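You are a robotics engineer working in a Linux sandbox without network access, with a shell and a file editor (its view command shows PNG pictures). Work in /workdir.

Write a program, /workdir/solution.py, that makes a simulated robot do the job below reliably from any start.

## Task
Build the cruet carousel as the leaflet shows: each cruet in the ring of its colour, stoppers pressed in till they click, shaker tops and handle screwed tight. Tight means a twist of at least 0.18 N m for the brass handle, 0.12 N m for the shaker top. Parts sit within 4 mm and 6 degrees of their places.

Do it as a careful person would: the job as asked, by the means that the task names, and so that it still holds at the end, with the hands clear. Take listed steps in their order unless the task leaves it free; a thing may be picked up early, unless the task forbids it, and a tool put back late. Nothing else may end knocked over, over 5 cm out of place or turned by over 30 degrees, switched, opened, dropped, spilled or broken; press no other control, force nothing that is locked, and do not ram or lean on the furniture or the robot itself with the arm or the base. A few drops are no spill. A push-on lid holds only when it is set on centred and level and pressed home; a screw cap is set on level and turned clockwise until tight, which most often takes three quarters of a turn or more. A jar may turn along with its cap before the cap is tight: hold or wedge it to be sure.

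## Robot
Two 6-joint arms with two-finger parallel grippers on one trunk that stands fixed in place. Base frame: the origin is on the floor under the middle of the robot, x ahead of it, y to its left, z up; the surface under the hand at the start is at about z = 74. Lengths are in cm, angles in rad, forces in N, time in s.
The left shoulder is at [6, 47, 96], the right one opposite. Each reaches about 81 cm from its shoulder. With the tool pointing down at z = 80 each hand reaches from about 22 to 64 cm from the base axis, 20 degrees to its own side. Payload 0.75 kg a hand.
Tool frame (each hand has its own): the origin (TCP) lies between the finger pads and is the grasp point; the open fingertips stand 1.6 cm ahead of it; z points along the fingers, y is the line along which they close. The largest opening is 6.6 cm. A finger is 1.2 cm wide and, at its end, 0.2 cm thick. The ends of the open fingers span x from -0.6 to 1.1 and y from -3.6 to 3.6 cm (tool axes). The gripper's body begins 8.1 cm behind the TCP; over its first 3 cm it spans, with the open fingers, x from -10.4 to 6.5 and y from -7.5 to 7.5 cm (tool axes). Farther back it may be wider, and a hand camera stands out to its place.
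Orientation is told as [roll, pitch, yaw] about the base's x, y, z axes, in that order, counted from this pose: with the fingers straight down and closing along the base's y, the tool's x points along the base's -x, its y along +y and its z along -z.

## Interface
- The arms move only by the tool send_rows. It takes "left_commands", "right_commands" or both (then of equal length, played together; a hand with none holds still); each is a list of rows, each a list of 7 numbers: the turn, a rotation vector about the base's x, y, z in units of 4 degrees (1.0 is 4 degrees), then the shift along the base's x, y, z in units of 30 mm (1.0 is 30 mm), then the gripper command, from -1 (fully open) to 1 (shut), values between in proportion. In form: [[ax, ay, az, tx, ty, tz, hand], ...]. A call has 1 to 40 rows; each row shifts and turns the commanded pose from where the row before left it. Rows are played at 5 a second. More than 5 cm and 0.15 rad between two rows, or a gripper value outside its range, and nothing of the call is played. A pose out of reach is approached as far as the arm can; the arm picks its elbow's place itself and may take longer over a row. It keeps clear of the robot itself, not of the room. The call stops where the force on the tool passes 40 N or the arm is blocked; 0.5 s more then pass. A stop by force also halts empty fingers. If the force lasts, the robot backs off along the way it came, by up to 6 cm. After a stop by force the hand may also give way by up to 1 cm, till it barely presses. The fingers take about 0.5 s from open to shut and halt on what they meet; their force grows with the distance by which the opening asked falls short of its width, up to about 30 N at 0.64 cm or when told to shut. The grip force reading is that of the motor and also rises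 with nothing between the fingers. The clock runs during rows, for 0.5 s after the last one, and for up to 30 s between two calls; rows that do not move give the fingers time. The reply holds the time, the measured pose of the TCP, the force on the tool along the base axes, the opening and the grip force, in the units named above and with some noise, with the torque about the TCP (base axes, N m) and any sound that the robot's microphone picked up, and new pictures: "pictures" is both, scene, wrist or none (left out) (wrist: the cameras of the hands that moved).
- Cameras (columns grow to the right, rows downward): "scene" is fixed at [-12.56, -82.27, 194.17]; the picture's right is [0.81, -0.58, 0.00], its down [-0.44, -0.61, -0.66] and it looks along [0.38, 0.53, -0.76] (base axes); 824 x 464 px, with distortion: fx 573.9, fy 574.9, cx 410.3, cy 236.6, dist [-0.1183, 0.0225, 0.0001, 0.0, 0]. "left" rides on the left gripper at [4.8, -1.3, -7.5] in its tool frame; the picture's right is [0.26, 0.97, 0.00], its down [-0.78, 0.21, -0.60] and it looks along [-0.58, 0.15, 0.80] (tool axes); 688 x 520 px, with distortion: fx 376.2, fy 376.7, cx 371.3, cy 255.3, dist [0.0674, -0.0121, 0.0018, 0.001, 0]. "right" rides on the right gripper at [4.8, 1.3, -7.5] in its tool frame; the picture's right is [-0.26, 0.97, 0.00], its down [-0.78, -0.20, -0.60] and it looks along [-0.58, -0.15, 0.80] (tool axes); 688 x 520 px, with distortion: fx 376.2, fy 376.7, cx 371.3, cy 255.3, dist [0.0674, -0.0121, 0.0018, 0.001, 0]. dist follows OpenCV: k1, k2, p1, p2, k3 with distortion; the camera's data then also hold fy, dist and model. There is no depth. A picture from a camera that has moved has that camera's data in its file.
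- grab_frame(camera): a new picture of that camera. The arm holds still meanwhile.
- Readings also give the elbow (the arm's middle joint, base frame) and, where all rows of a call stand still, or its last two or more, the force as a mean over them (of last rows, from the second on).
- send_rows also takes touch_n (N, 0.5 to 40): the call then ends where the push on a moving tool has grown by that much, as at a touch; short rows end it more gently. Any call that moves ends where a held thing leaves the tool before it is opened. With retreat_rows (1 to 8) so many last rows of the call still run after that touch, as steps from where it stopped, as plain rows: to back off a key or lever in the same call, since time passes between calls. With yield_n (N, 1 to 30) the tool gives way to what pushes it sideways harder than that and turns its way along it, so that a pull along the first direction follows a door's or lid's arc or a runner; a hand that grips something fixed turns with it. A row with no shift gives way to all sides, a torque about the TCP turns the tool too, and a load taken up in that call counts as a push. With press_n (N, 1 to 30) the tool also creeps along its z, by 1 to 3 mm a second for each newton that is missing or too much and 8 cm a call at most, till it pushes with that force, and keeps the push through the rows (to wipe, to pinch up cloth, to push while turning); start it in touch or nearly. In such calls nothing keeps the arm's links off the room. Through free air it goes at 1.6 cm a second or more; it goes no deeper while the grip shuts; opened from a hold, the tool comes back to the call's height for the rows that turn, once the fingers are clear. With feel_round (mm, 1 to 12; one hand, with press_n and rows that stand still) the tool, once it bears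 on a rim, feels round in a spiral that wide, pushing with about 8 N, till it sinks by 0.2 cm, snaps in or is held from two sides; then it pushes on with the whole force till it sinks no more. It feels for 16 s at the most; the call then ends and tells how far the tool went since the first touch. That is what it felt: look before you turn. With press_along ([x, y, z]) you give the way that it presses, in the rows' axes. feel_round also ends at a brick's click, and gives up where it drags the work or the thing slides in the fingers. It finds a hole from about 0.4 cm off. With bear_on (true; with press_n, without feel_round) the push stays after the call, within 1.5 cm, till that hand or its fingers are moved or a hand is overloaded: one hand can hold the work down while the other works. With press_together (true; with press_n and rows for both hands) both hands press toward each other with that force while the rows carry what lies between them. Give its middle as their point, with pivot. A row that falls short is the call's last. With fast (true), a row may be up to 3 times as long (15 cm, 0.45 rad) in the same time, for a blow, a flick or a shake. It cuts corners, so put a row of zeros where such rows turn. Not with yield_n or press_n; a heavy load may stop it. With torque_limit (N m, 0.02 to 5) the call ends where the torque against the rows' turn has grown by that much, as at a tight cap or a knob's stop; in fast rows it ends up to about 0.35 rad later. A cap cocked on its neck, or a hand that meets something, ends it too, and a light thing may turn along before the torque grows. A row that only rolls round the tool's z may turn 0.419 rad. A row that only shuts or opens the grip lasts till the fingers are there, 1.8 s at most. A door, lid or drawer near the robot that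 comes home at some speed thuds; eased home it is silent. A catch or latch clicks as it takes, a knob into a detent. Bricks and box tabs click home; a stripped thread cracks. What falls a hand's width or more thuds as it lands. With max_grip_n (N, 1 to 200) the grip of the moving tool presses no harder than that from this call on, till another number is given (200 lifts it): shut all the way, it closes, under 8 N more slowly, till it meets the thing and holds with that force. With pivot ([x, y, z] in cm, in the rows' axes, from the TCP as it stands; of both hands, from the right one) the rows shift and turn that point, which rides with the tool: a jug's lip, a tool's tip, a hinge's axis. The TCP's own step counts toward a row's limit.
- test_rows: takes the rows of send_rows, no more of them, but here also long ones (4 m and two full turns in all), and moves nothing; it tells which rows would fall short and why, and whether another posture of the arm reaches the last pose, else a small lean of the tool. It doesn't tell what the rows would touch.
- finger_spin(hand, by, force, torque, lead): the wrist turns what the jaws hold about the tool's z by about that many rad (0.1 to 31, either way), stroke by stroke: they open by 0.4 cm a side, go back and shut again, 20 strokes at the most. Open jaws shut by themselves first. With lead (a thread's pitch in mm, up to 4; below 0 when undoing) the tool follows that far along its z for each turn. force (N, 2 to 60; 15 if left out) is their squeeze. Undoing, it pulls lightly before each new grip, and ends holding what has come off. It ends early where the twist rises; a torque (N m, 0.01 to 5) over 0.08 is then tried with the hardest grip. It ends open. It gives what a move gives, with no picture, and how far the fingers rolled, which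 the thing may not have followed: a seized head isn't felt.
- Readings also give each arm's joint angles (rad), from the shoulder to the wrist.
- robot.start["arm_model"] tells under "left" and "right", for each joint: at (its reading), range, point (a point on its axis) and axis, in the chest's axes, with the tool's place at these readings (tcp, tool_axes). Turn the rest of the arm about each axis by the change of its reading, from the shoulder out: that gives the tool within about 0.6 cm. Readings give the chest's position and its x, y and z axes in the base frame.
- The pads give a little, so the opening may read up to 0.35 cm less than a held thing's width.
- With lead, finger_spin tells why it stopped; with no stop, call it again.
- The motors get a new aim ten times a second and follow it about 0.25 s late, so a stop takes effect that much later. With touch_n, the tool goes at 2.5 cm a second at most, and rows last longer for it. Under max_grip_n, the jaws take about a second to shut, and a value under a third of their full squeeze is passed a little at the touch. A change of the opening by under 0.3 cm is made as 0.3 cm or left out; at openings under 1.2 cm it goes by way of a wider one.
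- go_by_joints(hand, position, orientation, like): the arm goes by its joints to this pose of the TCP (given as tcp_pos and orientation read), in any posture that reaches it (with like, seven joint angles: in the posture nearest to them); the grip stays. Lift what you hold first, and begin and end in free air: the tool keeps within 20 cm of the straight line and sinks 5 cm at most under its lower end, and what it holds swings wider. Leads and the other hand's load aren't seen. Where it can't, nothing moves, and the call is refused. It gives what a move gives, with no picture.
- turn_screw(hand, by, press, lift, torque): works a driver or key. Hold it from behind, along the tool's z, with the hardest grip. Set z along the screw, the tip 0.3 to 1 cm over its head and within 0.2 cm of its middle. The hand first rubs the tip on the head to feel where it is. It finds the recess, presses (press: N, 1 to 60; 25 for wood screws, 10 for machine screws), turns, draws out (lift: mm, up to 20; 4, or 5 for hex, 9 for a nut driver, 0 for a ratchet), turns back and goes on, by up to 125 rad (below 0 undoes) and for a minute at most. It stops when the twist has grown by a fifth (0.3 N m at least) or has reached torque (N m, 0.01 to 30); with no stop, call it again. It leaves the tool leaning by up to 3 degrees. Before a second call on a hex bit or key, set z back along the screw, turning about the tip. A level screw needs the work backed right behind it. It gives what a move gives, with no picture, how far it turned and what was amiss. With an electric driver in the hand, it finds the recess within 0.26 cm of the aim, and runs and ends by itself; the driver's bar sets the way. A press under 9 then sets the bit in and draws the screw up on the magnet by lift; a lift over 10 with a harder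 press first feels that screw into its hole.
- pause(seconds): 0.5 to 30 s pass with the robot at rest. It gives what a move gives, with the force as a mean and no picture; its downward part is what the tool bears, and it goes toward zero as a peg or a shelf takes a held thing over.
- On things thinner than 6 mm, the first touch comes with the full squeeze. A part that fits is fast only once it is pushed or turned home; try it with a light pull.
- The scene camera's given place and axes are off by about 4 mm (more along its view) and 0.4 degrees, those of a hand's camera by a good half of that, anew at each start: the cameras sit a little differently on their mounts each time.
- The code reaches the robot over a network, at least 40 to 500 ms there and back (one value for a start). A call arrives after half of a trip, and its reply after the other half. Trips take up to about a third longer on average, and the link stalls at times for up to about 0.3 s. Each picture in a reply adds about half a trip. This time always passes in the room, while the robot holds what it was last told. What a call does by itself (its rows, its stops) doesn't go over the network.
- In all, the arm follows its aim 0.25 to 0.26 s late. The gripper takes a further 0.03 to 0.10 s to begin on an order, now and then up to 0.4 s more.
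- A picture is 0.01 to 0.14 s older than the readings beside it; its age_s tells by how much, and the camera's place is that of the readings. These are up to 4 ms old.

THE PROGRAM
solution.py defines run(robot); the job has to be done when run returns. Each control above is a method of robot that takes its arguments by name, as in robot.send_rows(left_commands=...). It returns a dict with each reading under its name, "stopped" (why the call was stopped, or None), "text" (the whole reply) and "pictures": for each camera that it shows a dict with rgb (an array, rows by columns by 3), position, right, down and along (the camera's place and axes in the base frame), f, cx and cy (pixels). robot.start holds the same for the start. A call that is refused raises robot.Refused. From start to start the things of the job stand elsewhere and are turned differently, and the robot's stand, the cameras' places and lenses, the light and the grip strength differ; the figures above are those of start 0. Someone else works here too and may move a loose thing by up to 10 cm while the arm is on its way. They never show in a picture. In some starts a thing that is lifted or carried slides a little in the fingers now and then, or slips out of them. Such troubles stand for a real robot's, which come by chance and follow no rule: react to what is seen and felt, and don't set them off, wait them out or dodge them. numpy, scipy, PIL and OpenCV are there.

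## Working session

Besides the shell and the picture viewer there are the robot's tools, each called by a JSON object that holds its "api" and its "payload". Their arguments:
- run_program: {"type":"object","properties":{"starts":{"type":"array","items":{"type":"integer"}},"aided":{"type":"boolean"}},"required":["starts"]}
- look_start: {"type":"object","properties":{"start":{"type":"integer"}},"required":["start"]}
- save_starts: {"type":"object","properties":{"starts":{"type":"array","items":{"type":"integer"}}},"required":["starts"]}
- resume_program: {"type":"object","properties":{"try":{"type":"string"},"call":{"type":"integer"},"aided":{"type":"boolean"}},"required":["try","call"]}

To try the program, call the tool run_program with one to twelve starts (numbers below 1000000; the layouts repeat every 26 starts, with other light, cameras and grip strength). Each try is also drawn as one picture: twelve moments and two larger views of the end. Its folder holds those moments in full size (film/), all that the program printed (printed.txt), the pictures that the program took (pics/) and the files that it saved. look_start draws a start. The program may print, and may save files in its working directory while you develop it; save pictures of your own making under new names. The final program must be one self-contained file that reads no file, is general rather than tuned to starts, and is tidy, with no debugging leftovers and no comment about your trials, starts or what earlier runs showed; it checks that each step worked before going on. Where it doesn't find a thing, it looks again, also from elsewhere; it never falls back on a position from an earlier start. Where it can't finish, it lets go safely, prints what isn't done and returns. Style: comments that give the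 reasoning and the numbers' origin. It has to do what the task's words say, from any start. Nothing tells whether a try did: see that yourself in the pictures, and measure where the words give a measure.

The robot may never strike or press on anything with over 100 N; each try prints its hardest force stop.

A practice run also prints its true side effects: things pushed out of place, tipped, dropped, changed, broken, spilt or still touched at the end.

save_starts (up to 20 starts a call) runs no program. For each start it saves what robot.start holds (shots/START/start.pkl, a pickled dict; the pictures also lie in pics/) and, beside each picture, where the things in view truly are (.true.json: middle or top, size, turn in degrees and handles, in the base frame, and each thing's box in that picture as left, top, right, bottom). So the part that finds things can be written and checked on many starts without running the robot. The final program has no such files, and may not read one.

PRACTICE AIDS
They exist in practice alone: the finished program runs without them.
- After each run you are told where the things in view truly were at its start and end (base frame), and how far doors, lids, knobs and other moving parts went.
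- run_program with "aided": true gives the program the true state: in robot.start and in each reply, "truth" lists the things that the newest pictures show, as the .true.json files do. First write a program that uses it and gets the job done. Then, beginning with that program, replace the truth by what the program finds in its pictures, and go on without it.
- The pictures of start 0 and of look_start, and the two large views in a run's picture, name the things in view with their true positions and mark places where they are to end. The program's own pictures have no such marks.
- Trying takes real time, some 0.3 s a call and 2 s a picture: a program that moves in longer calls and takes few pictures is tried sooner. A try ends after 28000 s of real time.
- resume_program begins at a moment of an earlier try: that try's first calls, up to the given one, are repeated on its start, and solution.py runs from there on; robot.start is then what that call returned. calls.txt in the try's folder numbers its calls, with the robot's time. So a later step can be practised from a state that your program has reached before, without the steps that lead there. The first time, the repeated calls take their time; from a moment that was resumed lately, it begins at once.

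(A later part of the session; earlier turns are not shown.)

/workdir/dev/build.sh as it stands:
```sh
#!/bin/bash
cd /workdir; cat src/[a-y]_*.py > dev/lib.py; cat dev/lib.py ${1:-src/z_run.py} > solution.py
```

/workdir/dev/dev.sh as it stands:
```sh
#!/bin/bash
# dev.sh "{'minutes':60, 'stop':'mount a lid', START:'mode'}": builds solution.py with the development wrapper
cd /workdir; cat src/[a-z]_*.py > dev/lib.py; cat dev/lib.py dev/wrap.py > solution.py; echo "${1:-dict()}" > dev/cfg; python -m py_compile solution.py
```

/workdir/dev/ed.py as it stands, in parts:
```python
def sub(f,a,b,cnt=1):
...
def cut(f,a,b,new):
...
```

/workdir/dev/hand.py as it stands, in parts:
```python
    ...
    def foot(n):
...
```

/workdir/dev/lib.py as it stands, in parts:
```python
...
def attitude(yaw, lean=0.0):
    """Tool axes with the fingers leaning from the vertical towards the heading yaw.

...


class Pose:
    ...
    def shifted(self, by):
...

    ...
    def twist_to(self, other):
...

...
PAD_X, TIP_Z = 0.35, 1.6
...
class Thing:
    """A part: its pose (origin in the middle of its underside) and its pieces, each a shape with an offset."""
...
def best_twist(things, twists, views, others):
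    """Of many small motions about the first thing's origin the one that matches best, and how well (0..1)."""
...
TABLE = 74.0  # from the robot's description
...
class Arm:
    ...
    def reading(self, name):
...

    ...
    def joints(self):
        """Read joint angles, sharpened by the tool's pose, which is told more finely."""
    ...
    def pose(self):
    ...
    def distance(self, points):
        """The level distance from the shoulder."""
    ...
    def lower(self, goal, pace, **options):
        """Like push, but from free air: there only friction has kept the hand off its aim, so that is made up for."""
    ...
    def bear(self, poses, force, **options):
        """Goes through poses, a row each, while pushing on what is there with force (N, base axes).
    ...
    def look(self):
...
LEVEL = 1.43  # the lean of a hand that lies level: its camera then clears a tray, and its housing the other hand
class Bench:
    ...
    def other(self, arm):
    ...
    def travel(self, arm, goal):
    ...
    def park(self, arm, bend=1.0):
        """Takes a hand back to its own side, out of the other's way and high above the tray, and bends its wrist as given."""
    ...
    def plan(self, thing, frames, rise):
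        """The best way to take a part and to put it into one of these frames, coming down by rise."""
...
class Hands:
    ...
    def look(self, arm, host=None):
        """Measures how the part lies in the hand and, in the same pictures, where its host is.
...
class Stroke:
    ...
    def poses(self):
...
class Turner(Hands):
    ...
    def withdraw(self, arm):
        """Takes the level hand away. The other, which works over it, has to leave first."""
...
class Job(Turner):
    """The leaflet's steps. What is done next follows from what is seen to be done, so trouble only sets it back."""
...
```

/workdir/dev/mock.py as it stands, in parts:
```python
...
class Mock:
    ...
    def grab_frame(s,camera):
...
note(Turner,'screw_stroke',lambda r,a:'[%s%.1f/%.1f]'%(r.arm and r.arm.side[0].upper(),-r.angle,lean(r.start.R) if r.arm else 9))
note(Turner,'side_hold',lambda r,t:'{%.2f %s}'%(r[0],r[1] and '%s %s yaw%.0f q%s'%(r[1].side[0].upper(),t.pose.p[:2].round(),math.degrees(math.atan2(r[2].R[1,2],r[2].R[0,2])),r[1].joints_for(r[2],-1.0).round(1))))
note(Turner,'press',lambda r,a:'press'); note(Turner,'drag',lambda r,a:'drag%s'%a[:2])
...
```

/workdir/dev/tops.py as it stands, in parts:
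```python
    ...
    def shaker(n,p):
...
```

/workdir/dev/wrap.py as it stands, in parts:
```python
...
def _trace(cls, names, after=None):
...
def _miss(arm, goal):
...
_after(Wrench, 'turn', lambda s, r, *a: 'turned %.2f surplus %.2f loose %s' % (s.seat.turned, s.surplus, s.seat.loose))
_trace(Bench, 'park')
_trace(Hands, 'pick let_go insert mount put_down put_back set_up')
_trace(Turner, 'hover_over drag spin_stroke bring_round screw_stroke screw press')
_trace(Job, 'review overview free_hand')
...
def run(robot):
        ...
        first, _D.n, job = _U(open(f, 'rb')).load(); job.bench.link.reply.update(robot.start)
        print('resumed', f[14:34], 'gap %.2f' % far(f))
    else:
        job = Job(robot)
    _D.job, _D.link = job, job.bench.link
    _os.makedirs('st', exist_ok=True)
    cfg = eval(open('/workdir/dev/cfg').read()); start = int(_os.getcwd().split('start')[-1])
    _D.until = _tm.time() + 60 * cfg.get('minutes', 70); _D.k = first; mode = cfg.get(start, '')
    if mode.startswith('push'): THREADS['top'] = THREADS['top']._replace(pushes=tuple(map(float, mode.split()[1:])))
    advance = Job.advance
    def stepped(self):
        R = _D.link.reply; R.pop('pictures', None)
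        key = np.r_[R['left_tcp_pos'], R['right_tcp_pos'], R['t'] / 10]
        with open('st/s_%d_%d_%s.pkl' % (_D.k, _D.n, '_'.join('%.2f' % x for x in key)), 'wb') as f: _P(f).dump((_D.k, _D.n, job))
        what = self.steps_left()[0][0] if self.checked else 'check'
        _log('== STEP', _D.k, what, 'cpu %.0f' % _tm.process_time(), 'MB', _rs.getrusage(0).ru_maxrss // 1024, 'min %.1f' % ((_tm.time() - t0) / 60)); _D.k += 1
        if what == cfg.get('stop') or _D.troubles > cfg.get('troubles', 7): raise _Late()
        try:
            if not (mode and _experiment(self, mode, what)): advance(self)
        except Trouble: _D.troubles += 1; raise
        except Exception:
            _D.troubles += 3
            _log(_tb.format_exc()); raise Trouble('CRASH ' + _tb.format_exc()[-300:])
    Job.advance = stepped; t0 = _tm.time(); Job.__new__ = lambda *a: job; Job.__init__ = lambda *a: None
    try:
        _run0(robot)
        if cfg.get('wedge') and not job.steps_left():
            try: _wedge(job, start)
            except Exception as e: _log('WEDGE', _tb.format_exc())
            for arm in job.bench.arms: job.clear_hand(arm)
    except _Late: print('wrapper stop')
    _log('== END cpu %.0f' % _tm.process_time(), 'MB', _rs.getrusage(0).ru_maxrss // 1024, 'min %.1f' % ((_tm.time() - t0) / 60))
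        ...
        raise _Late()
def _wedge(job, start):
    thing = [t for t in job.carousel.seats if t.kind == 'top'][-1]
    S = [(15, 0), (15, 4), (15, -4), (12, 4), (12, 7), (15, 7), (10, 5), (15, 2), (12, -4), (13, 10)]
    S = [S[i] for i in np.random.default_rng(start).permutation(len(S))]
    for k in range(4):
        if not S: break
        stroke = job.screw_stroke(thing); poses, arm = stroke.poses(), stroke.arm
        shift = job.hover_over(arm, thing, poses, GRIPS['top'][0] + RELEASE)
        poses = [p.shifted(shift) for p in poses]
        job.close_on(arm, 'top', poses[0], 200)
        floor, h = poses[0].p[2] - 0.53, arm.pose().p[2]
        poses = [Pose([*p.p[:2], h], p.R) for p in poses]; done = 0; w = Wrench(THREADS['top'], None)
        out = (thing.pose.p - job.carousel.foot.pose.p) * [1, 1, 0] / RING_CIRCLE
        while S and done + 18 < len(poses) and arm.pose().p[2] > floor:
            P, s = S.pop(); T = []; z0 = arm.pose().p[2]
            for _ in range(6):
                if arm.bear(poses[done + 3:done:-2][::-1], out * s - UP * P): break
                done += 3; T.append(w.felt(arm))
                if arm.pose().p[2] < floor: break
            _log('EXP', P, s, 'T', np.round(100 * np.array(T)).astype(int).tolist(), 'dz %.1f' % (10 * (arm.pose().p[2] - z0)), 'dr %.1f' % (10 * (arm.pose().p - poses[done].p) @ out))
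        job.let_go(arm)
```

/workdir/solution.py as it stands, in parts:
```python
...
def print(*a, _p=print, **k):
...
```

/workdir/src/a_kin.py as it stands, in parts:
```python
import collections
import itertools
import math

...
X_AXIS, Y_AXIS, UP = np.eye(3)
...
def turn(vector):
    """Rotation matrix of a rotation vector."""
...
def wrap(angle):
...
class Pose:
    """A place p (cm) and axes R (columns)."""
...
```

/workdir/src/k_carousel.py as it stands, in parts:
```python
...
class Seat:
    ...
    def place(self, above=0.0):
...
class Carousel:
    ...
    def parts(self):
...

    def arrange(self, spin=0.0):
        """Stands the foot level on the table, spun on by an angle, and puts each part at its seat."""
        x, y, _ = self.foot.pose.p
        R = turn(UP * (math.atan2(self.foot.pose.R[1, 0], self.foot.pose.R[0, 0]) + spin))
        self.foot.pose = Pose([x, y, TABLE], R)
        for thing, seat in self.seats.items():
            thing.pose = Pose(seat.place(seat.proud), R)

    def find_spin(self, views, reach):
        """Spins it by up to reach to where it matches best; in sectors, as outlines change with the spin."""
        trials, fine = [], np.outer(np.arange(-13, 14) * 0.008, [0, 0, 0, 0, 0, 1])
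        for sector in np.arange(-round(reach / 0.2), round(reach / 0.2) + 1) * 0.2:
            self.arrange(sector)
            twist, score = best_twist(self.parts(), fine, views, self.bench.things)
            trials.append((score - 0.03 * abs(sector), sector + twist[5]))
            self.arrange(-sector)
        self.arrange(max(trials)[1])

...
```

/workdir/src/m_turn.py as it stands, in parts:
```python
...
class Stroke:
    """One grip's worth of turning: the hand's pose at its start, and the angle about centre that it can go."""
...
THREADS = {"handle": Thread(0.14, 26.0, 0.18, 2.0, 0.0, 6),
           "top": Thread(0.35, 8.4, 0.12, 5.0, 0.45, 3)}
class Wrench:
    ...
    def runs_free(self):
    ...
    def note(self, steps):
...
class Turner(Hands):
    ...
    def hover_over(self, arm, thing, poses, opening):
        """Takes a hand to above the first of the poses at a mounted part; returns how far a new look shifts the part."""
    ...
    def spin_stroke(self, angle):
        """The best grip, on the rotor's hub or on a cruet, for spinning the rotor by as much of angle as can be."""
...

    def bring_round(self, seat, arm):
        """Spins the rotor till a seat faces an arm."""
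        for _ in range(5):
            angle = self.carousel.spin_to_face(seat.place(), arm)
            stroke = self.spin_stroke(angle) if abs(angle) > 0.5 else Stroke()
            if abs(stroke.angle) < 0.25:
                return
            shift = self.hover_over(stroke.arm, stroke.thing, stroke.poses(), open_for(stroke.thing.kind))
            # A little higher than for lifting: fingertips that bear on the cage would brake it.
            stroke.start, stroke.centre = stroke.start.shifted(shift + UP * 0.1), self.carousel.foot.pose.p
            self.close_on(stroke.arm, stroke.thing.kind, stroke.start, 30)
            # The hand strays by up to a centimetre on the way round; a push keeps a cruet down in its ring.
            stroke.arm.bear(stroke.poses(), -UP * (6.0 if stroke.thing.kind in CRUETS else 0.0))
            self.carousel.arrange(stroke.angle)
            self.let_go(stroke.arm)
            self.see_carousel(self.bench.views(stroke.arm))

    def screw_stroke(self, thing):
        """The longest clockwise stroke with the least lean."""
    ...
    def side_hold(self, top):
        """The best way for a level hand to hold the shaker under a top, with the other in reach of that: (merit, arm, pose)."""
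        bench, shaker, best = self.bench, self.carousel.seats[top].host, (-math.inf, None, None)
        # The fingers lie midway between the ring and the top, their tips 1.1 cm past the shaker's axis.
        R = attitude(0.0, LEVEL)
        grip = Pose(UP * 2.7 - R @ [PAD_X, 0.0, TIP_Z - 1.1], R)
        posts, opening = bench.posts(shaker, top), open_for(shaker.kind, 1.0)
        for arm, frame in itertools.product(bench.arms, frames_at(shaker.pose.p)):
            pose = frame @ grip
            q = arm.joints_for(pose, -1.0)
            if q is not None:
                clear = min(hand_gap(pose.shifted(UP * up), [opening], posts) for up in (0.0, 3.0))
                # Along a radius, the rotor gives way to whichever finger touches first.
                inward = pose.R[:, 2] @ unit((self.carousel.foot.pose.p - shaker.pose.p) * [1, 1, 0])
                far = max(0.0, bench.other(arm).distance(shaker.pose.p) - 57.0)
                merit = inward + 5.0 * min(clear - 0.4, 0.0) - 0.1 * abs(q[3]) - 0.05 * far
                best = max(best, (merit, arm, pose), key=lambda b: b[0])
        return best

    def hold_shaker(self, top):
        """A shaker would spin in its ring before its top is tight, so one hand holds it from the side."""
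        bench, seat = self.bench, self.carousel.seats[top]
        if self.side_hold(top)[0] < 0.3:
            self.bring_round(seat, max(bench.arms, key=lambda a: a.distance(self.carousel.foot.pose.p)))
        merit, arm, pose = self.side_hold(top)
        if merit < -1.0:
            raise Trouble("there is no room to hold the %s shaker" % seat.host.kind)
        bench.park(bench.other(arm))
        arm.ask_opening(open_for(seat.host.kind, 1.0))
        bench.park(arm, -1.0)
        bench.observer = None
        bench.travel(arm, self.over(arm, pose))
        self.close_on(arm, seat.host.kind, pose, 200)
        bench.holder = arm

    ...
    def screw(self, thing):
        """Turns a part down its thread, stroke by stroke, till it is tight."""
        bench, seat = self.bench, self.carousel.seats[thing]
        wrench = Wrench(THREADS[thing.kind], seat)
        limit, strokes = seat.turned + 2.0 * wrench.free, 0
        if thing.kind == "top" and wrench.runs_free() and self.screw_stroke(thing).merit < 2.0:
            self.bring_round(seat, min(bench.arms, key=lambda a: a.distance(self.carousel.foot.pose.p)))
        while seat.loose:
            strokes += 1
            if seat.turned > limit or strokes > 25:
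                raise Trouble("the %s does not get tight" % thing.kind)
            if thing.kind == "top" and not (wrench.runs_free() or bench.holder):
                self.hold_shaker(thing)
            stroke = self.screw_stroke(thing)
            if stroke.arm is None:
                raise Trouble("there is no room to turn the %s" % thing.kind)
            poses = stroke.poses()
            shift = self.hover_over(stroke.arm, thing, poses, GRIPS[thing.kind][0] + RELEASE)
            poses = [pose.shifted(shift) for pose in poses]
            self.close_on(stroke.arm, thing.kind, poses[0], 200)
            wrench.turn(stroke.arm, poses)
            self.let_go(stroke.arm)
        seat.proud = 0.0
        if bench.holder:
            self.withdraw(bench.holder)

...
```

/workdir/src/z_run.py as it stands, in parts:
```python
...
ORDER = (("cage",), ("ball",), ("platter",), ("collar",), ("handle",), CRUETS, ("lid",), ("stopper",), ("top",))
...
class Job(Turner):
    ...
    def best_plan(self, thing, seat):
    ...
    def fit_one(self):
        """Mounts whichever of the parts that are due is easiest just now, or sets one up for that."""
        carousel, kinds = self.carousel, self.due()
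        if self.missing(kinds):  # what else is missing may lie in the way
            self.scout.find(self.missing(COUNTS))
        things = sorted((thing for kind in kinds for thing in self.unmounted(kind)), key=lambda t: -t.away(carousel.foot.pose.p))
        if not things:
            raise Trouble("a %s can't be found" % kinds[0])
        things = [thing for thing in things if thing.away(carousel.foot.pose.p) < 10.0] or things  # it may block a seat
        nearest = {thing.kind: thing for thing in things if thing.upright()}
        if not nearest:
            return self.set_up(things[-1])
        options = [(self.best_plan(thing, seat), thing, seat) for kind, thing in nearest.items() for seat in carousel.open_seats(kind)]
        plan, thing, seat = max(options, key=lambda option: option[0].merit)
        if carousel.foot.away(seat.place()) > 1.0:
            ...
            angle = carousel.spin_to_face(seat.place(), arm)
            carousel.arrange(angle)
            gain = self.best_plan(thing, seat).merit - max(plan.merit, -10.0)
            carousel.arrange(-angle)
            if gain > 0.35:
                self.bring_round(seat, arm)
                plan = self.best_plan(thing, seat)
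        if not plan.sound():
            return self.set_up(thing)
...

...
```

```bash
cd /workdir/dev; export PYTHONPATH=.:$PYTHONPATH; cat > /tmp/e2.py <<'E'
from ed import *
cut('m_turn.py','    def bring_round(self, seat, arm):','            shift = self.hover_over(stroke.arm, stroke.thing','''    def spin(self, angle, slack):
        """Spins the rotor by an angle, give or take slack."""
        goal = self.carousel.spin() + angle
        for _ in range(5):
            angle = wrap(goal - self.carousel.spin())
            stroke = self.spin_stroke(angle) if abs(angle) > slack else Stroke()
            if abs(stroke.angle) < 0.2:
                return
''')
sub('m_turn.py','''                far = max(0.0, bench.other(arm).distance(shaker.pose.p) - 57.0)
                merit = inward + 5.0 * min(clear - 0.4, 0.0) - 0.1 * abs(q[3]) - 0.05 * far
''','''                # Beyond 56 cm the other hand has to lean, which shortens its strokes.
                far = max(0.0, bench.other(arm).distance(shaker.pose.p) - 56.0)
                merit = inward + 5.0 * min(clear - 0.4, 0.0) - 0.1 * abs(q[3]) - 0.15 * far
''')
cut('m_turn.py','    def hold_shaker(self, top):','        merit, arm, pose = self.side_hold(top)','''    def present(self, top):
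        """Spins the rotor to where one hand can best turn a top, and the other hold its shaker."""
        def merit(angle):
            with self.carousel.spun(angle):
                return self.side_hold(top)[0] - 0.25 * (angle != 0) - 0.02 * abs(angle)

        self.spin(max(np.arange(-12, 12) * math.pi / 12, key=merit), 0.22)

    def hold_shaker(self, top):
        """A shaker would spin in its ring before its top is tight, so one hand holds it from the side."""
        bench, seat = self.bench, self.carousel.seats[top]
        self.present(top)
''')
sub('m_turn.py','''        if thing.kind == "top" and wrench.runs_free() and self.screw_stroke(thing).merit < 2.0:
            self.bring_round(seat, min(bench.arms, key=lambda a: a.distance(self.carousel.foot.pose.p)))
''','''        if thing.kind == "top" and wrench.runs_free():
            self.present(thing)
''')
sub('k_carousel.py','''    def arrange(self, spin=0.0):
        """Stands the foot level on the table, spun on by an angle, and puts each part at its seat."""
        x, y, _ = self.foot.pose.p
        R = turn(UP * (math.atan2(self.foot.pose.R[1, 0], self.foot.pose.R[0, 0]) + spin))
        self.foot.pose = Pose([x, y, TABLE], R)
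        for thing, seat in self.seats.items():
            thing.pose = Pose(seat.place(seat.proud), R)
''','''    def spin(self):
        return math.atan2(self.foot.pose.R[1, 0], self.foot.pose.R[0, 0])

    def arrange(self, spin=0.0):
        """Stands the foot level on the table, spun on by an angle, and puts each part at its seat."""
        x, y, _ = self.foot.pose.p
        R = turn(UP * (self.spin() + spin))
        self.foot.pose = Pose([x, y, TABLE], R)
        for thing, seat in self.seats.items():
            thing.pose = Pose(seat.place(seat.proud), R)

    @contextlib.contextmanager
    def spun(self, angle):
        """Imagines it spun on by an angle."""
        self.arrange(angle)
        yield
        self.arrange(-angle)
''')
sub('k_carousel.py','''            self.arrange(sector)
            twist, score = best_twist(self.parts(), fine, views, self.bench.things)
            trials.append((score - 0.03 * abs(sector), sector + twist[5]))
            self.arrange(-sector)
''','''            with self.spun(sector):
                twist, score = best_twist(self.parts(), fine, views, self.bench.things)
            trials.append((score - 0.03 * abs(sector), sector + twist[5]))
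''')
sub('a_kin.py','import collections\n','import collections\nimport contextlib\n')
sub('z_run.py','''            carousel.arrange(angle)
            gain = self.best_plan(thing, seat).merit - max(plan.merit, -10.0)
            carousel.arrange(-angle)
            if gain > 0.35:
                self.bring_round(seat, arm)
''','''            with carousel.spun(angle):
                gain = self.best_plan(thing, seat).merit - max(plan.merit, -10.0)
            if gain > 0.35:
                self.spin(angle, 0.5)
''')
W='/workdir/dev/wrap.py'
cut(W,'def _wedge(job, start):',None,'')
cut(W,"        if cfg.get('wedge')","    except _Late: print",'')
sub(W,"    if mode.startswith('push'): THREADS['top'] = THREADS['top']._replace(pushes=tuple(map(float, mode.split()[1:])))\n","""    global ORDER
    if cfg.get('short'): ORDER = (('cage',), ('platter',), ('salt', 'pepper'), ('top',))
    if 'short' in mode: ORDER = (('cage',), ('platter',), ('salt', 'pepper'), ('top',))
""")
sub(W,"'hover_over drag spin_stroke bring_round screw_stroke screw press'","'hover_over drag spin_stroke spin screw_stroke screw press present hold_shaker withdraw'")
sub(W,"_trace(Bench, 'park')","_trace(Bench, 'park'); _trace(Arm, 'bend_over')\n_after(Arm, 'bend_over', lambda s, r, g: _miss(s, g) + ' q %s' % s.joints())")
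sub('/workdir/dev/mock.py',"note(Turner,'side_hold',lambda r,t:'{%.2f %s}'%(r[0],r[1] and","note(Turner,'hold_shaker',lambda r,t:(r:=M.J.side_hold(t)) and '{%.2f %s}'%(r[0],r[1] and")
E
python /tmp/e2.py; grep -n "COUNTS\|CRUETS" ../src/j_scout.py; sed -n 1,180p ../src/j_scout.py
```

```text
63:            self.spot(chart, kind, COUNTS[kind])
64:        sharp = [thing for thing in bench.things if thing.upright() and thing.kind in (*DECKS, *CRUETS, "collar")]


# Where the left camera looks (x, y on the table), from how far, and the hand's yaw and lean; the right
# one does the mirror image. Each place shows from several sides, and the wrist's postures differ
# enough to tell the joints' errors apart.
SURVEY = [(40, 46, 30, 0.0, -0.1), (57, 47, 31, 0.4, 0.15), (53, 33, 31, 0.9, 0.35), (37, 24, 28, 0.5, -0.2),
          (63, 27, 33, -0.2, 0.25), (36, 36, 28, -0.6, -0.25), (46, 28, 29, -1.0, 0.0), (52, 18, 31, -1.5, 0.35),
          (64, 6, 42, -0.5, 0.6), (49, 4, 31, -0.8, 0.25), (36, 6, 31, -1.1, 0.1), (58, 14, 36, 0.0, 0.4)]
AREA = np.array([[18.0, -68.0], [84.0, 66.0]])  # all of the table that the hands can work on
DECKS = {"foot": 1.55, "cage": 1.0, "platter": 1.0}  # the discs, and how thick they are
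# Shares of a part's edges that show: chance gives up to a third, and never close to a half.
LIKELY, SURE = 0.35, 0.45


class Scout:
    """Finds the parts, and what else stands on the table."""

    def __init__(self, bench):
        self.bench = bench
        self.lost_at = None  # where a part went missing last
        self.looks = 0

    def survey(self):
        """Pictures of the whole table. The hands go through their stations in opposite order, so they never meet."""
        arms, views = self.bench.arms, []
        for stations in zip(SURVEY, SURVEY[::-1]):
            rows = {}
            for arm, (x, y, distance, yaw, lean) in zip(arms, stations):
                goal = arm.facing(np.array([x, arm.sign * y, TABLE]), distance, arm.sign * yaw, lean)
                rows[arm] = arm.rows_for(arm.path_through([arm.must_reach(goal)], 4.5))
            stopped = self.bench.link.send(rows)
            if stopped:
                raise Trouble(stopped)
            views += [arm.look() for arm in arms]
        return views

    def take_stock(self):
        """Calibrates the arms and notes what is on the table."""
        bench, chains, views = self.bench, [arm.chain for arm in self.bench.arms], self.survey()
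        bench.forget()
        for chain in chains:
            pixels = [view.smooth[::6, ::6].reshape(-1, 3) for view in views if view.chain is chain]
            chain.white = np.percentile(np.concatenate(pixels), 98, axis=0)
        tracks = feature_tracks(views)
        calibrate(views, chains, tracks)
        # The discs are large enough to be found while heights are still unsure by half a centimetre.
        chart = Chart(views, *AREA, 0.15)
        for kind in DECKS:
            rest = Pose(UP * (TABLE if kind == "foot" else TRAY))
            trials = candidates(chart, kind, rest, self.free(chart, 5.0), 2)
            shares = {t: fit([([t], (0.5, 0.5, 0, 0, 0, 0.05))], views, bench.things, (6, 4, 3))[t] for t in trials}
            if not trials:
                raise Trouble("the %s was not found" % kind)
            bench.things.append(max(trials, key=shares.get))
        calibrate(views, chains, tracks, bench.things, 5)
        self.find_trays(Chart(views, *AREA, 0.2))
        self.find_bystanders(tracks[4])
        for tray in bench.trays:  # now that it is known where they are, their corners get a look from above
            views = views + self.views_around(tray.pose.p, [(-10, 8), (11, 9), (11, -9), (-10, -8)], 31.0)
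        chart = self.chart_of_table(views)
        # Those that are hardest to mistake go first, and bar their places to the others.
        for kind in ("chilli", "salt", "pepper", "soy", "vinegar", "handle", "lid", "top", "collar", "stopper", "ball"):
            self.spot(chart, kind, COUNTS[kind])
        sharp = [thing for thing in bench.things if thing.upright() and thing.kind in (*DECKS, *CRUETS, "collar")]
        calibrate(views, chains, tracks, sharp, 4)
        for thing in bench.things:
            fit([([thing], (0.1, 0.1, 0, 0, 0, 0.02))], views, bench.things, (2,))

    def find_trays(self, chart):
        """The trays lie to the left and the right, the strip that holds the balls in the left one."""
        bench, points = self.bench, chart.points(0.0)
        for sign in (1.0, -1.0):
            score, tray = find_plate(chart, (16.7, 15.5), 1.5, 75.2, sign * points[..., 1] > 12.0)
            if score < 0.3:
                raise Trouble("the trays were not found")
            bench.trays.append(tray)
            floor = np.array([(x, y, 0.0) for x in np.linspace(-14, 14, 8) for y in np.linspace(-13, 13, 8)])
            bench.add_fixtures(tray.pose.apply(floor), 3.0, TRAY)
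            bench.add_fixtures(tray.border(0.4, 0.25)[0], 0.35, 75.25)  # the walls are 4 mm thick
        score, strip = find_plate(chart, (1.6, 13.5), 0.0, 75.05, bench.trays[0].outside(points) < 0)
        if score > 0.5:
            bench.add_fixtures(strip.pose.apply(np.outer(np.linspace(-12.3, 12.3, 25), [0, 1, 0])), 1.65, 75.05)

    def find_bystanders(self, points):
        """Makes obstacles of the leaflet and whatever else carries clusters of features above the table."""
        bench = self.bench
        strange = (points[:, 2] > 76.0) & (points[:, 0] > 30.0) & (points[:, 0] < 95.0)
        for tray in bench.trays:
            strange &= tray.outside(points) > 1.0
        for thing in bench.things:
            strange &= thing.away(points) > thing.radius + 2.0
        points = points[strange]
        points = points[cKDTree(points).query_ball_point(points, 2.5, return_length=True) >= 5]
        points = points[np.argsort(-points[:, 2])]
        points = points[np.unique(np.round(points[:, :2] / 2.0), axis=0, return_index=True)[1]]
        bench.add_fixtures(points, 2.0, points[:, 2] + 1.5)

    def free(self, chart, radius, *left_out):
        """The chart's places at which a part of this radius would not overlap a known one."""
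        free = np.ones((len(chart.xs), len(chart.ys)), bool)
        for thing in self.bench.things:
            if thing not in left_out:
                x, y, _ = thing.middle()
                free &= np.hypot(chart.xs[:, None] - x, chart.ys - y) > thing.radius + radius - 0.6
        return free

    def grounds(self, chart, radius, on_decks):
        """The levels that a part may rest on, the likeliest first, each with its free places."""
        points, free = chart.points(0.0), self.free(chart, radius)
        outside = np.min([tray.outside(points) for tray in self.bench.trays], axis=0)
        grounds = [(TRAY, free & (outside < 0.5 - radius)), (TABLE, free & (outside > radius - 0.5))]
        discs = [thing for thing in self.bench.things if thing.kind in DECKS]
        for disc in discs if on_decks else ():
            grounds.append((disc.pose.p[2] + DECKS[disc.kind], self.free(chart, radius, *discs) & (disc.away(points) < disc.radius)))
        return [(level, places) for level, places in grounds if places.any()]

    def looks_right(self, thing, views):
        """Whether a thing has its kind's colour, and not rather that of a kind with the same shape."""
        if thing.kind not in COLOURS:
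            return True
        colours = thing.colours(views, self.bench.things)
        gaps = {kind: colour_gap(colours, kind) for kind in COLOURS if KINDS[kind] is thing.pieces and len(colours)}
        return bool(gaps) and gaps[thing.kind] == min(gaps.values()) < 0.6

    def spot(self, chart, kind, count, on_decks=False):
        """Adds up to count things of a kind that the chart shows and that are not yet known; returns them."""
        bench, shares = self.bench, {}
        radius = KINDS[kind][0][0].radius
        for rest, (level, free) in itertools.product(rests(kind), self.grounds(chart, radius, on_decks)):
            for thing in candidates(chart, kind, rest.shifted(UP * level), free, count + 3):
                reaches = (4, 2, 2) if thing.upright() else (8, 5, 3, 2, 2)  # a lying one's yaw is known to 8 degrees only
                share = fit([([thing], (0.2, 0.2, 0, 0, 0, 0.2))], chart.views, bench.things, reaches)[thing]
                rivals = [t for t in shares if t.away(thing.middle()) < 1.5 * radius]
                # A scrap of edge proves nothing: a single view of the smallest part has some 25 points.
                if (share > max([LIKELY] + [shares[t] for t in rivals]) and self.looks_right(thing, chart.views)
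                        and sum(len(thing.outline(view, bench.things)[0]) for view in chart.views) > 20):
                    shares = {**{t: s for t, s in shares.items() if t not in rivals}, thing: share}
            if sum(share > SURE for share in shares.values()) >= count:
                break
        found = sorted(shares, key=shares.get, reverse=True)[:count]
        bench.things += found
        return found

    def chart_of_table(self, views):
        middles = np.array([tray.pose.p[:2] for tray in self.bench.trays])
        return Chart(views, middles.min(axis=0) - 24.0, middles.max(axis=0) + 22.0)

    def views_around(self, point, offsets, distance=28.0):
        """Pictures from above of the places at these offsets from a point.

        The yaw goes on by the golden section from picture to picture, so a second look never repeats the first.
        """
        views = []
        for x, y in offsets:
            place = np.array([point[0] + x, point[1] + y, TRAY])
            views += self.bench.view_of(place, distance, 1.3 * (self.looks * 0.382 % 1 - 0.5))
            self.looks += 1
        return views

    def searches(self, near):
        """Charts from new pictures: of the surroundings of a place, if one is given, then of the whole table."""
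        views = []
        if near is not None:
            views += self.views_around(near, [(4, 0), (-4, 6), (-4, -6), (-9, 0)])
            yield Chart(views, near[:2] - 16.0, near[:2] + 16.0)
        left, right = (tray.pose.p for tray in self.bench.trays)
        for middle in (left, (left + right) / 2, right):
            views += self.views_around(middle, [(7, 8), (-13, 8), (-4, 0), (-13, -8), (7, -8)])
        yield self.chart_of_table(views)

    def miss(self, thing):
        self.bench.things.remove(thing)
        self.lost_at = thing.middle()

    def find(self, kinds):
        """Searches for one more part for each entry of a list of kinds."""
        for chart in self.searches(self.lost_at) if kinds else ():
            kinds = [kind for kind in kinds if not self.spot(chart, kind, 1, on_decks=True)]
            if not kinds:
                break
```

```bash
cd /workdir; dev/dev.sh; cat > dev/ex18.py <<'E'

np.set_printoptions(precision=2, suppress=True, linewidth=220)
def run(robot):
    import os
    start = int(os.getcwd().split('start')[-1])
    job = Job(robot); b = job.bench
    arm = b.left if start % 2 else b.right; other = b.other(arm)
    def show(w, a, g=None):
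        print(w, a.side, 't', b.link.reply['t'], a.pose().p, 'q', a.joints(), 'F', a.reading('wrist_force'), '' if g is None else 'miss %s %s' % (10 * (a.pose().p - g.p), np.degrees(g.twist_to(a.pose())[3:])), b.link.reply['text'].split('\n')[0][:150])
    b.park(other); b.park(arm); show('parked', arm)
    b.park(arm, -1.0); show('flipped', arm); print(b.link.reply['text'][:600])
    robot.grab_frame(camera='scene')
    R = attitude(0.0, LEVEL); grip = Pose(UP * 2.7 - R @ [PAD_X, 0.0, TIP_Z - 1.1], R)
    shaker = Thing('salt', Pose([36.0, 1.0 * arm.sign, 78.6 + 12])); top = Thing('top', shaker.pose.shifted(UP * 4.66))
    pose = Pose(shaker.pose.p, turn(UP * -1.1 * arm.sign)) @ grip
    b.travel(arm, pose.shifted(UP * 4)); show('over', arm, pose.shifted(UP * 4))
    for up in (1.5, 0.5, 0, 0):
        s = arm.lower(pose.shifted(UP * up), pace=1.5, touch_n=20); show('lower %s' % s, arm, pose.shifted(UP * up))
    b.holder = arm
    st = job.screw_stroke(top); poses = st.poses(); print('stroke', st.angle, st.start.R[2, 2])
    b.travel(other, poses[0].shifted(UP * 4)); show('worker over', other, poses[0].shifted(UP * 4))
    other.lower(poses[0], 1.0); other.lower(poses[0], 0.3); show('worker at', other, poses[0]); show('holder', arm, pose)
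    robot.grab_frame(camera='scene'); arm.look(); other.look()
    for k in range(3, len(poses), 3):
        s = other.bear(poses[k - 2:k + 1], 0 * UP); show('turn %s' % s, other, poses[k])
    show('holder', arm, pose); robot.grab_frame(camera='scene')
    job.withdraw(arm); show('back', arm)
E
cat dev/lib.py dev/ex18.py > solution.py
```

```text
(no output)
```

{"api": "run_program", "payload": {"starts": [0,9], "aided": true}}

```text
start 0: the program ran to its end; ended at 51 s after 27 calls; force stops 0; side effects: none; picture: runs/030_start0/film.png
truly, at the start (base frame, cm): carousel foot middle [45.5, -11.8, 78.6], turned 74.0 degrees; ball cage middle [53.6, -49.0, 75.4], turned -90.0 degrees; steel ball middle [31.0, 28.3, 75.5], turned -91.0 degrees; steel ball middle [30.9, 23.7, 75.5], turned -91.0 degrees; steel ball middle [30.8, 19.1, 75.5], turned -91.0 degrees; steel ball middle [34.8, 26.9, 75.5], turned -64.0 degrees; steel ball middle [30.7, 9.9, 75.5], turned -91.0 degrees; steel ball middle [30.6, 5.3, 75.5], turned -91.0 degrees; bamboo platter middle [47.7, 12.8, 76.1], turned -91.0 degrees; brass collar middle [41.7, 27.2, 74.9], turned -39.0 degrees; soy bottle middle [56.0, -31.3, 78.3], turned -126.0 degrees; vinegar bottle middle [57.3, -37.7, 78.3], turned -90.0 degrees; chilli pot middle [49.3, -30.3, 76.9], turned -90.0 degrees; chilli pot lid middle [33.0, -30.2, 75.9], turned -89.0 degrees; salt shaker middle [49.3, -37.7, 77.5], turned -90.0 degrees; pepper shaker middle [41.0, -30.3, 77.5], turned -90.0 degrees
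truly, at the end (base frame, cm): carousel foot middle [45.5, -11.8, 78.6], turned 74.0 degrees; ball cage middle [53.6, -49.0, 75.4], turned -90.0 degrees; steel ball middle [31.0, 28.3, 75.5], turned -91.0 degrees; steel ball middle [30.9, 23.7, 75.5], turned -91.0 degrees; steel ball middle [30.8, 19.1, 75.5], turned -91.0 degrees; steel ball middle [34.8, 26.9, 75.5], turned -64.0 degrees; steel ball middle [30.7, 9.9, 75.5], turned -91.0 degrees; steel ball middle [30.6, 5.3, 75.5], turned -91.0 degrees; bamboo platter middle [47.7, 12.8, 76.1], turned -91.0 degrees; brass collar middle [41.7, 27.2, 74.9], turned -39.0 degrees; soy bottle middle [56.0, -31.3, 78.3], turned -126.0 degrees; vinegar bottle middle [57.3, -37.7, 78.3], turned -90.0 degrees; chilli pot middle [49.3, -30.3, 76.9], turned -90.0 degrees; chilli pot lid middle [33.0, -30.2, 75.9], turned -89.0 degrees; salt shaker middle [49.3, -37.7, 77.5], turned -90.0 degrees; pepper shaker middle [41.0, -30.3, 77.5], turned -90.0 degrees
.012]
right_elbow: [14.51, -45.39, 
over right t 12.7 [35.55 -1.7  96.48] q [ 0.93  0.32  2.12 -0.25 -0.71  0.17] F [-3.3, -4.2, 2.7] miss [ -2.48  -3.03 -12.37] [-1.07  1.03 -0.14] t: 12.7
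lower None right t 13.8 [35.95 -1.44 95.27] q [ 0.93  0.37  2.11 -0.24 -0.78  0.14] F [-2.5, -4.5, 2.3] miss [ 1.52 -0.43  0.53] [-0.11 -0.36  0.03] t: 13.8
lower None right t 15.3 [35.77 -1.37 94.48] q [ 0.93  0.4   2.11 -0.22 -0.82  0.13] F [1.7, 0.4, 2.4] miss [-0.28  0.27  2.63] [ 0.61 -0.44 -0.11] t: 15.3
lower None right t 16.4 [35.7  -1.37 93.74] q [ 0.93  0.41  2.11 -0.22 -0.82  0.13] F [-1.1, -0.4, 1.3] miss [-0.98  0.27  0.23] [ 0.12  0.23 -0.08] t: 16.4
lower None right t 17.4 [35.85 -1.52 93.68] q [ 0.93  0.41  2.11 -0.23 -0.82  0.13] F [-0.4, -0.6, 1.9] miss [ 0.52 -1.23 -0.37] [-0.15 -0.04  0.01] t: 17.4
stroke -1.3 -0.955336489125606
worker over left t 21.2 [ 35.87  -0.87 100.71] q [ 1.05  0.58  0.93 -0.09  1.38  0.34] F [-5.5, 9.3, -3.9] miss [  0.93  -0.62 -10.21] [0.98 0.89 0.17] t: 21.2
worker at left t 23.7 [35.72 -0.85 97.77] q [ 1.05  0.55  1.07 -0.11  1.23  0.36] F [6.3, -11.5, 0.7] miss [-0.57 -0.42  0.39] [ 0.01 -0.16  0.22] t: 23.7
holder right t 23.7 [35.88 -1.53 93.65] q [ 0.93  0.42  2.11 -0.24 -0.83  0.13] F [-1.0, -0.3, 1.9] miss [ 0.82 -1.33 -0.67] [-0.15 -0.05  0.07] t: 23.7
turn None left t 26.8 [35.91 -0.76 97.89] q [ 1.02  0.54  1.09 -0.03  1.21  0.12] F [6.4, -12.2, 1.9] miss [0.89 0.06 1.59] [-0.33 -0.04  0.32] t: 26.8
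turn None left t 28.9 [35.84 -0.55 97.7 ] q [ 0.99  0.53  1.1   0.06  1.21 -0.14] F [-2.5, 3.6, -2.3] miss [-0.32  1.85 -0.31] [-0.3   0.89  0.33] t: 28.9
turn None left t 31.0 [35.84 -0.55 98.02] q [ 0.97  0.55  1.07  0.13  1.25 -0.38] F [-5.3, 7.2, -3.1] miss [-0.89  1.64  2.89] [-0.54  1.22  0.05] t: 31.0
turn None left t 33.1 [35.92 -0.56 98.11] q [ 0.94  0.58  1.02  0.19  1.31 -0.61] F [-7.1, 9.2, -2.7] miss [-0.69  1.46  3.79] [-0.34  1.25  0.02] t: 33.1
turn None left t 35.2 [36.03 -0.57 98.01] q [ 0.92  0.62  0.94  0.25  1.39 -0.83] F [-7.8, 9.8, -2.5] miss [-0.19  1.4   2.79] [-0.2   1.97  0.23] t: 35.2
turn None left t 37.3 [36.16 -0.59 98.05] q [ 0.9   0.68  0.85  0.29  1.48 -1.04] F [-7.3, 7.8, -2.8] miss [0.53 1.36 3.19] [-0.28  2.15  0.18] t: 37.3
holder right t 37.3 [35.9  -1.52 93.57] q [ 0.93  0.42  2.11 -0.24 -0.82  0.13] F [-1.5, 0.0, 1.0] miss [ 1.02 -1.23 -1.47] [-0.26 -0.01  0.07] t: 37.3
back right t 50.9 [ 32.71 -40.14  96.06] q [ 0.25 -0.19  2.12 -0.    1.24  0.26] F [0.5, 0.2, -4.7]  t: 50.9

start 9: the program ran to its end; ended at 57 s after 27 calls; force stops 0; side effects: none; picture: runs/030_start9/film.png
truly, at the start (base frame, cm): carousel foot middle [57.4, -5.2, 78.6], turned -170.0 degrees; ball cage middle [68.6, -44.0, 75.4], turned -90.0 degrees; steel ball middle [46.3, 33.0, 75.5], turned -90.0 degrees; steel ball middle [50.3, 22.1, 75.5], turned -49.0 degrees; steel ball middle [46.3, 23.8, 75.5], turned -90.0 degrees; steel ball middle [46.3, 19.2, 75.5], turned -90.0 degrees; steel ball middle [46.3, 14.6, 75.5], turned -90.0 degrees; steel ball middle [46.3, 10.0, 75.5], turned -90.0 degrees; bamboo platter middle [63.3, 17.7, 76.1], turned -90.0 degrees; brass collar middle [61.2, 34.1, 74.9], turned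 150.0 degrees; soy bottle middle [71.6, -27.2, 78.3], turned -2.0 degrees; vinegar bottle middle [72.3, -32.7, 78.3], turned -90.0 degrees; chilli pot middle [63.0, -23.4, 76.9], turned 42.0 degrees; chilli pot lid middle [53.2, -33.6, 75.9], turned 160.0 degrees; salt shaker middle [53.3, -48.4, 77.5], turned 32.0 degrees; pepper shaker middle [56.0, -25.3, 77.5], turned -90.0 degrees
truly, at the end (base frame, cm): carousel foot middle [57.4, -5.2, 78.6], turned -170.0 degrees; ball cage middle [68.6, -44.0, 75.4], turned -90.0 degrees; steel ball middle [50.3, 22.1, 75.5], turned -49.0 degrees; steel ball middle [46.3, 23.8, 75.5], turned -90.0 degrees; steel ball middle [46.3, 19.2, 75.5], turned -90.0 degrees; steel ball middle [46.3, 14.6, 75.5], turned -90.0 degrees; steel ball middle [46.3, 10.0, 75.5], turned -90.0 degrees; bamboo platter middle [63.3, 17.7, 76.1], turned -90.0 degrees; brass collar middle [61.2, 34.1, 74.9], turned 150.0 degrees; soy bottle middle [71.6, -27.2, 78.3], turned -2.0 degrees; vinegar bottle middle [72.3, -32.7, 78.3], turned -90.0 degrees; chilli pot middle [63.0, -23.4, 76.9], turned 42.0 degrees; chilli pot lid middle [53.2, -33.6, 75.9], turned 160.0 degrees; salt shaker middle [53.3, -48.4, 77.5], turned 32.0 degrees; pepper shaker middle [56.0, -25.3, 77.5], turned -90.0 degrees; brass handle middle [56.3, 30.6, 77.6], turned 81.0 degrees

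right_elbow: [5.11, -47.19, 126
over left t 14.1 [35.66  1.57 96.69] q [ 0.93  0.32  2.11 -0.25 -0.71  0.17] F [-3.7, 4.1, 2.8] miss [ -1.38   1.73 -10.27] [0.86 0.58 0.18] t: 14.1
lower None left t 15.5 [35.91  1.47 95.56] q [ 0.93  0.37  2.11 -0.24 -0.79  0.14] F [-2.7, 2.5, 2.4] miss [1.12 0.73 3.43] [-0.3  -0.43  0.04] t: 15.5
lower None left t 17.1 [35.89  1.36 94.37] q [ 0.93  0.4   2.11 -0.24 -0.82  0.14] F [-0.3, 0.3, 1.6] miss [ 0.92 -0.37  1.53] [-0.31 -0.28 -0.06] t: 17.1
lower None left t 18.3 [35.69  1.42 93.53] q [ 0.94  0.42  2.11 -0.21 -0.82  0.12] F [1.5, -1.0, 3.3] miss [-1.08  0.23 -1.87] [0.26 0.25 0.35] t: 18.3
lower None left t 19.5 [35.67  1.45 93.46] q [ 0.93  0.42  2.11 -0.24 -0.83  0.14] F [-1.8, 1.8, 3.0] miss [-1.28  0.53 -2.57] [ 0.18  0.16 -0.28] t: 19.5
stroke -1.4000000000000001 -0.955336489125606
worker over right t 24.5 [ 36.32   0.79 100.62] q [ 0.91  0.76  0.6   0.28  1.67 -1.06] F [-8.6, -11.9, -4.4] miss [  1.94   0.56 -11.11] [-1.29  1.82  0.14] t: 24.5
worker at right t 27.5 [35.92  0.57 97.82] q [ 0.92  0.67  0.86  0.27  1.48 -1.1 ] F [-5.1, -6.8, -1.9] miss [-2.06 -1.64  0.89] [-0.27  0.3  -0.47] t: 27.5
holder left t 27.5 [35.72  1.39 93.49] q [ 0.93  0.42  2.11 -0.23 -0.83  0.13] F [-2.4, 2.4, 1.9] miss [-0.78 -0.07 -2.27] [ 0.09  0.07 -0.23] t: 27.5
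turn None right t 31.4 [36.08  0.8  97.77] q [ 0.93  0.63  0.93  0.22  1.39 -0.89] F [9.1, 12.0, 1.3] miss [0.12 0.86 0.39] [-0.42 -0.21 -0.11] t: 31.4
turn None right t 33.7 [35.98  0.87 97.72] q [ 0.95  0.59  1.    0.18  1.31 -0.67] F [8.0, 12.1, 2.0] miss [-0.26  1.64 -0.11] [-0.39 -0.28  0.07] t: 33.7
turn None right t 35.9 [35.9   0.88 97.81] q [ 0.98  0.56  1.05  0.1   1.26 -0.43] F [8.1, 12.3, 1.6] miss [-0.45  1.69  0.79] [-0.73 -0.76 -0.05] t: 35.9
turn None right t 38.2 [35.86  0.84 97.8 ] q [ 1.    0.55  1.08  0.03  1.23 -0.18] F [6.9, 11.1, 2.2] miss [-0.26  1.11  0.69] [-0.87 -0.88 -0.14] t: 38.2
turn None right t 40.5 [35.81  0.8  97.84] q [ 1.03  0.55  1.07 -0.05  1.23  0.08] F [6.8, 10.7, 1.2] miss [-0.22  0.41  1.09] [-1.44 -1.07 -0.25] t: 40.5
turn None right t 42.8 [35.58  0.71 98.  ] q [ 1.06  0.56  1.05 -0.12  1.28  0.32] F [-5.6, -9.8, -2.9] miss [-2.05 -0.89  2.69] [-2.11 -0.73 -0.23] t: 42.8
holder left t 42.8 [35.79  1.33 93.51] q [ 0.93  0.42  2.11 -0.24 -0.83  0.14] F [0.0, 0.6, 1.5] miss [-0.08 -0.67 -2.07] [-0.01  0.03 -0.28] t: 42.8
back left t 56.5 [32.73 40.19 96.08] q [ 0.25 -0.2   2.13  0.    1.24  0.24] F [0.4, 1.2, -2.7]  t: 56.5
```

```bash
cd /workdir; ls runs/030_start9/pics runs/030_start9/film; head -20 runs/030_start9/printed.txt | cut -c1-200; python - <<'E'
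import cv2,glob,numpy as np
fs=sorted(glob.glob('/workdir/runs/030_start9/pics/*.png'))
print(fs)
sc=[cv2.imread(f) for f in fs if 'scene' in f][-2:]
w=[cv2.imread(f) for f in fs if 'scene' not in f][-2:]
a=np.hstack([cv2.resize(s[60:330,250:600],None,fx=2,fy=2,interpolation=cv2.INTER_CUBIC) for s in sc]); b=np.hstack(w); b=cv2.resize(b,(a.shape[1],int(b.shape[0]*a.shape[1]/b.shape[1])))
cv2.imwrite('/workdir/v/a.png',np.vstack([a,b]))
E
```

```text
runs/030_start9/film:
00_0s.png
01_7s.png
02_11s.png
03_17s.png
04_25s.png
05_28s.png
06_34s.png
07_40s.png
08_43s.png
09_49s.png
10_56s.png
11_57s.png

runs/030_start9/pics:
000_left.json
000_left.png
000_right.json
000_right.png
000_scene.json
000_scene.png
005_scene.json
005_scene.png
016_scene.json
016_scene.png
017_left.json
017_left.png
018_right.json
018_right.png
027_scene.json
027_scene.png
parked left t 6.9 [32.83 39.87 97.48] q [ 0.25 -0.23  2.11  0.01  1.25  0.25] F [5.2, -2.6, 2.2]  t: 6.9
flipped left t 10.2 [51.96 37.94 98.75] q [ 0.19  0.09  2.39 -0.03 -0.75  0.02] F [0.8, 0.3, 2.5]  t: 10.2
t: 10.2
left_tcp_pos: [51.96, 37.94, 98.75]
left_orientation: [-0.023, -1.417, -0.182]
left_wrist_force: [0.8, 0.3, 2.5]
left_ft_torque: [0.01, 0.18, 0.04]
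left_grip_width: 6.59
left_finger_force: 0.1
left_joint angles: [0.188, 0.087, 0.0, 2.388, -0.023, -0.75, 0.017]
left_elbow: [14.4, 45.41, 125.39]
right_tcp_pos: [32.98, -40.08, 97.47]
right_orientation: [0.01, -0.005, 0.004]
right_wrist_force: [5.7, 1.8, 1.6]
right_ft_torque: [0.04, 0.11, -0.03]
right_grip_width: 6.59
right_finger_force: 0.0
right_joint angles: [0.244, -0.225, 0.0, 2.105, 0.01, 1.255, 0.237]
right_elbow: [5.11, -47.19, 126
over left t 14.1 [35.66  1.57 96.69] q [ 0.93  0.32  2.11 -0.25 -0.71  0.17] F [-3.7, 4.1, 2.8] miss [ -1.38   1.73 -10.27] [0.86 0.58 0.18] t: 14.1
['/workdir/runs/030_start9/pics/000_left.png', '/workdir/runs/030_start9/pics/000_right.png', '/workdir/runs/030_start9/pics/000_scene.png', '/workdir/runs/030_start9/pics/005_scene.png', '/workdir/runs/030_start9/pics/016_scene.png', '/workdir/runs/030_start9/pics/017_left.png', '/workdir/runs/030_start9/pics/018_right.png', '/workdir/runs/030_start9/pics/027_scene.png']
```

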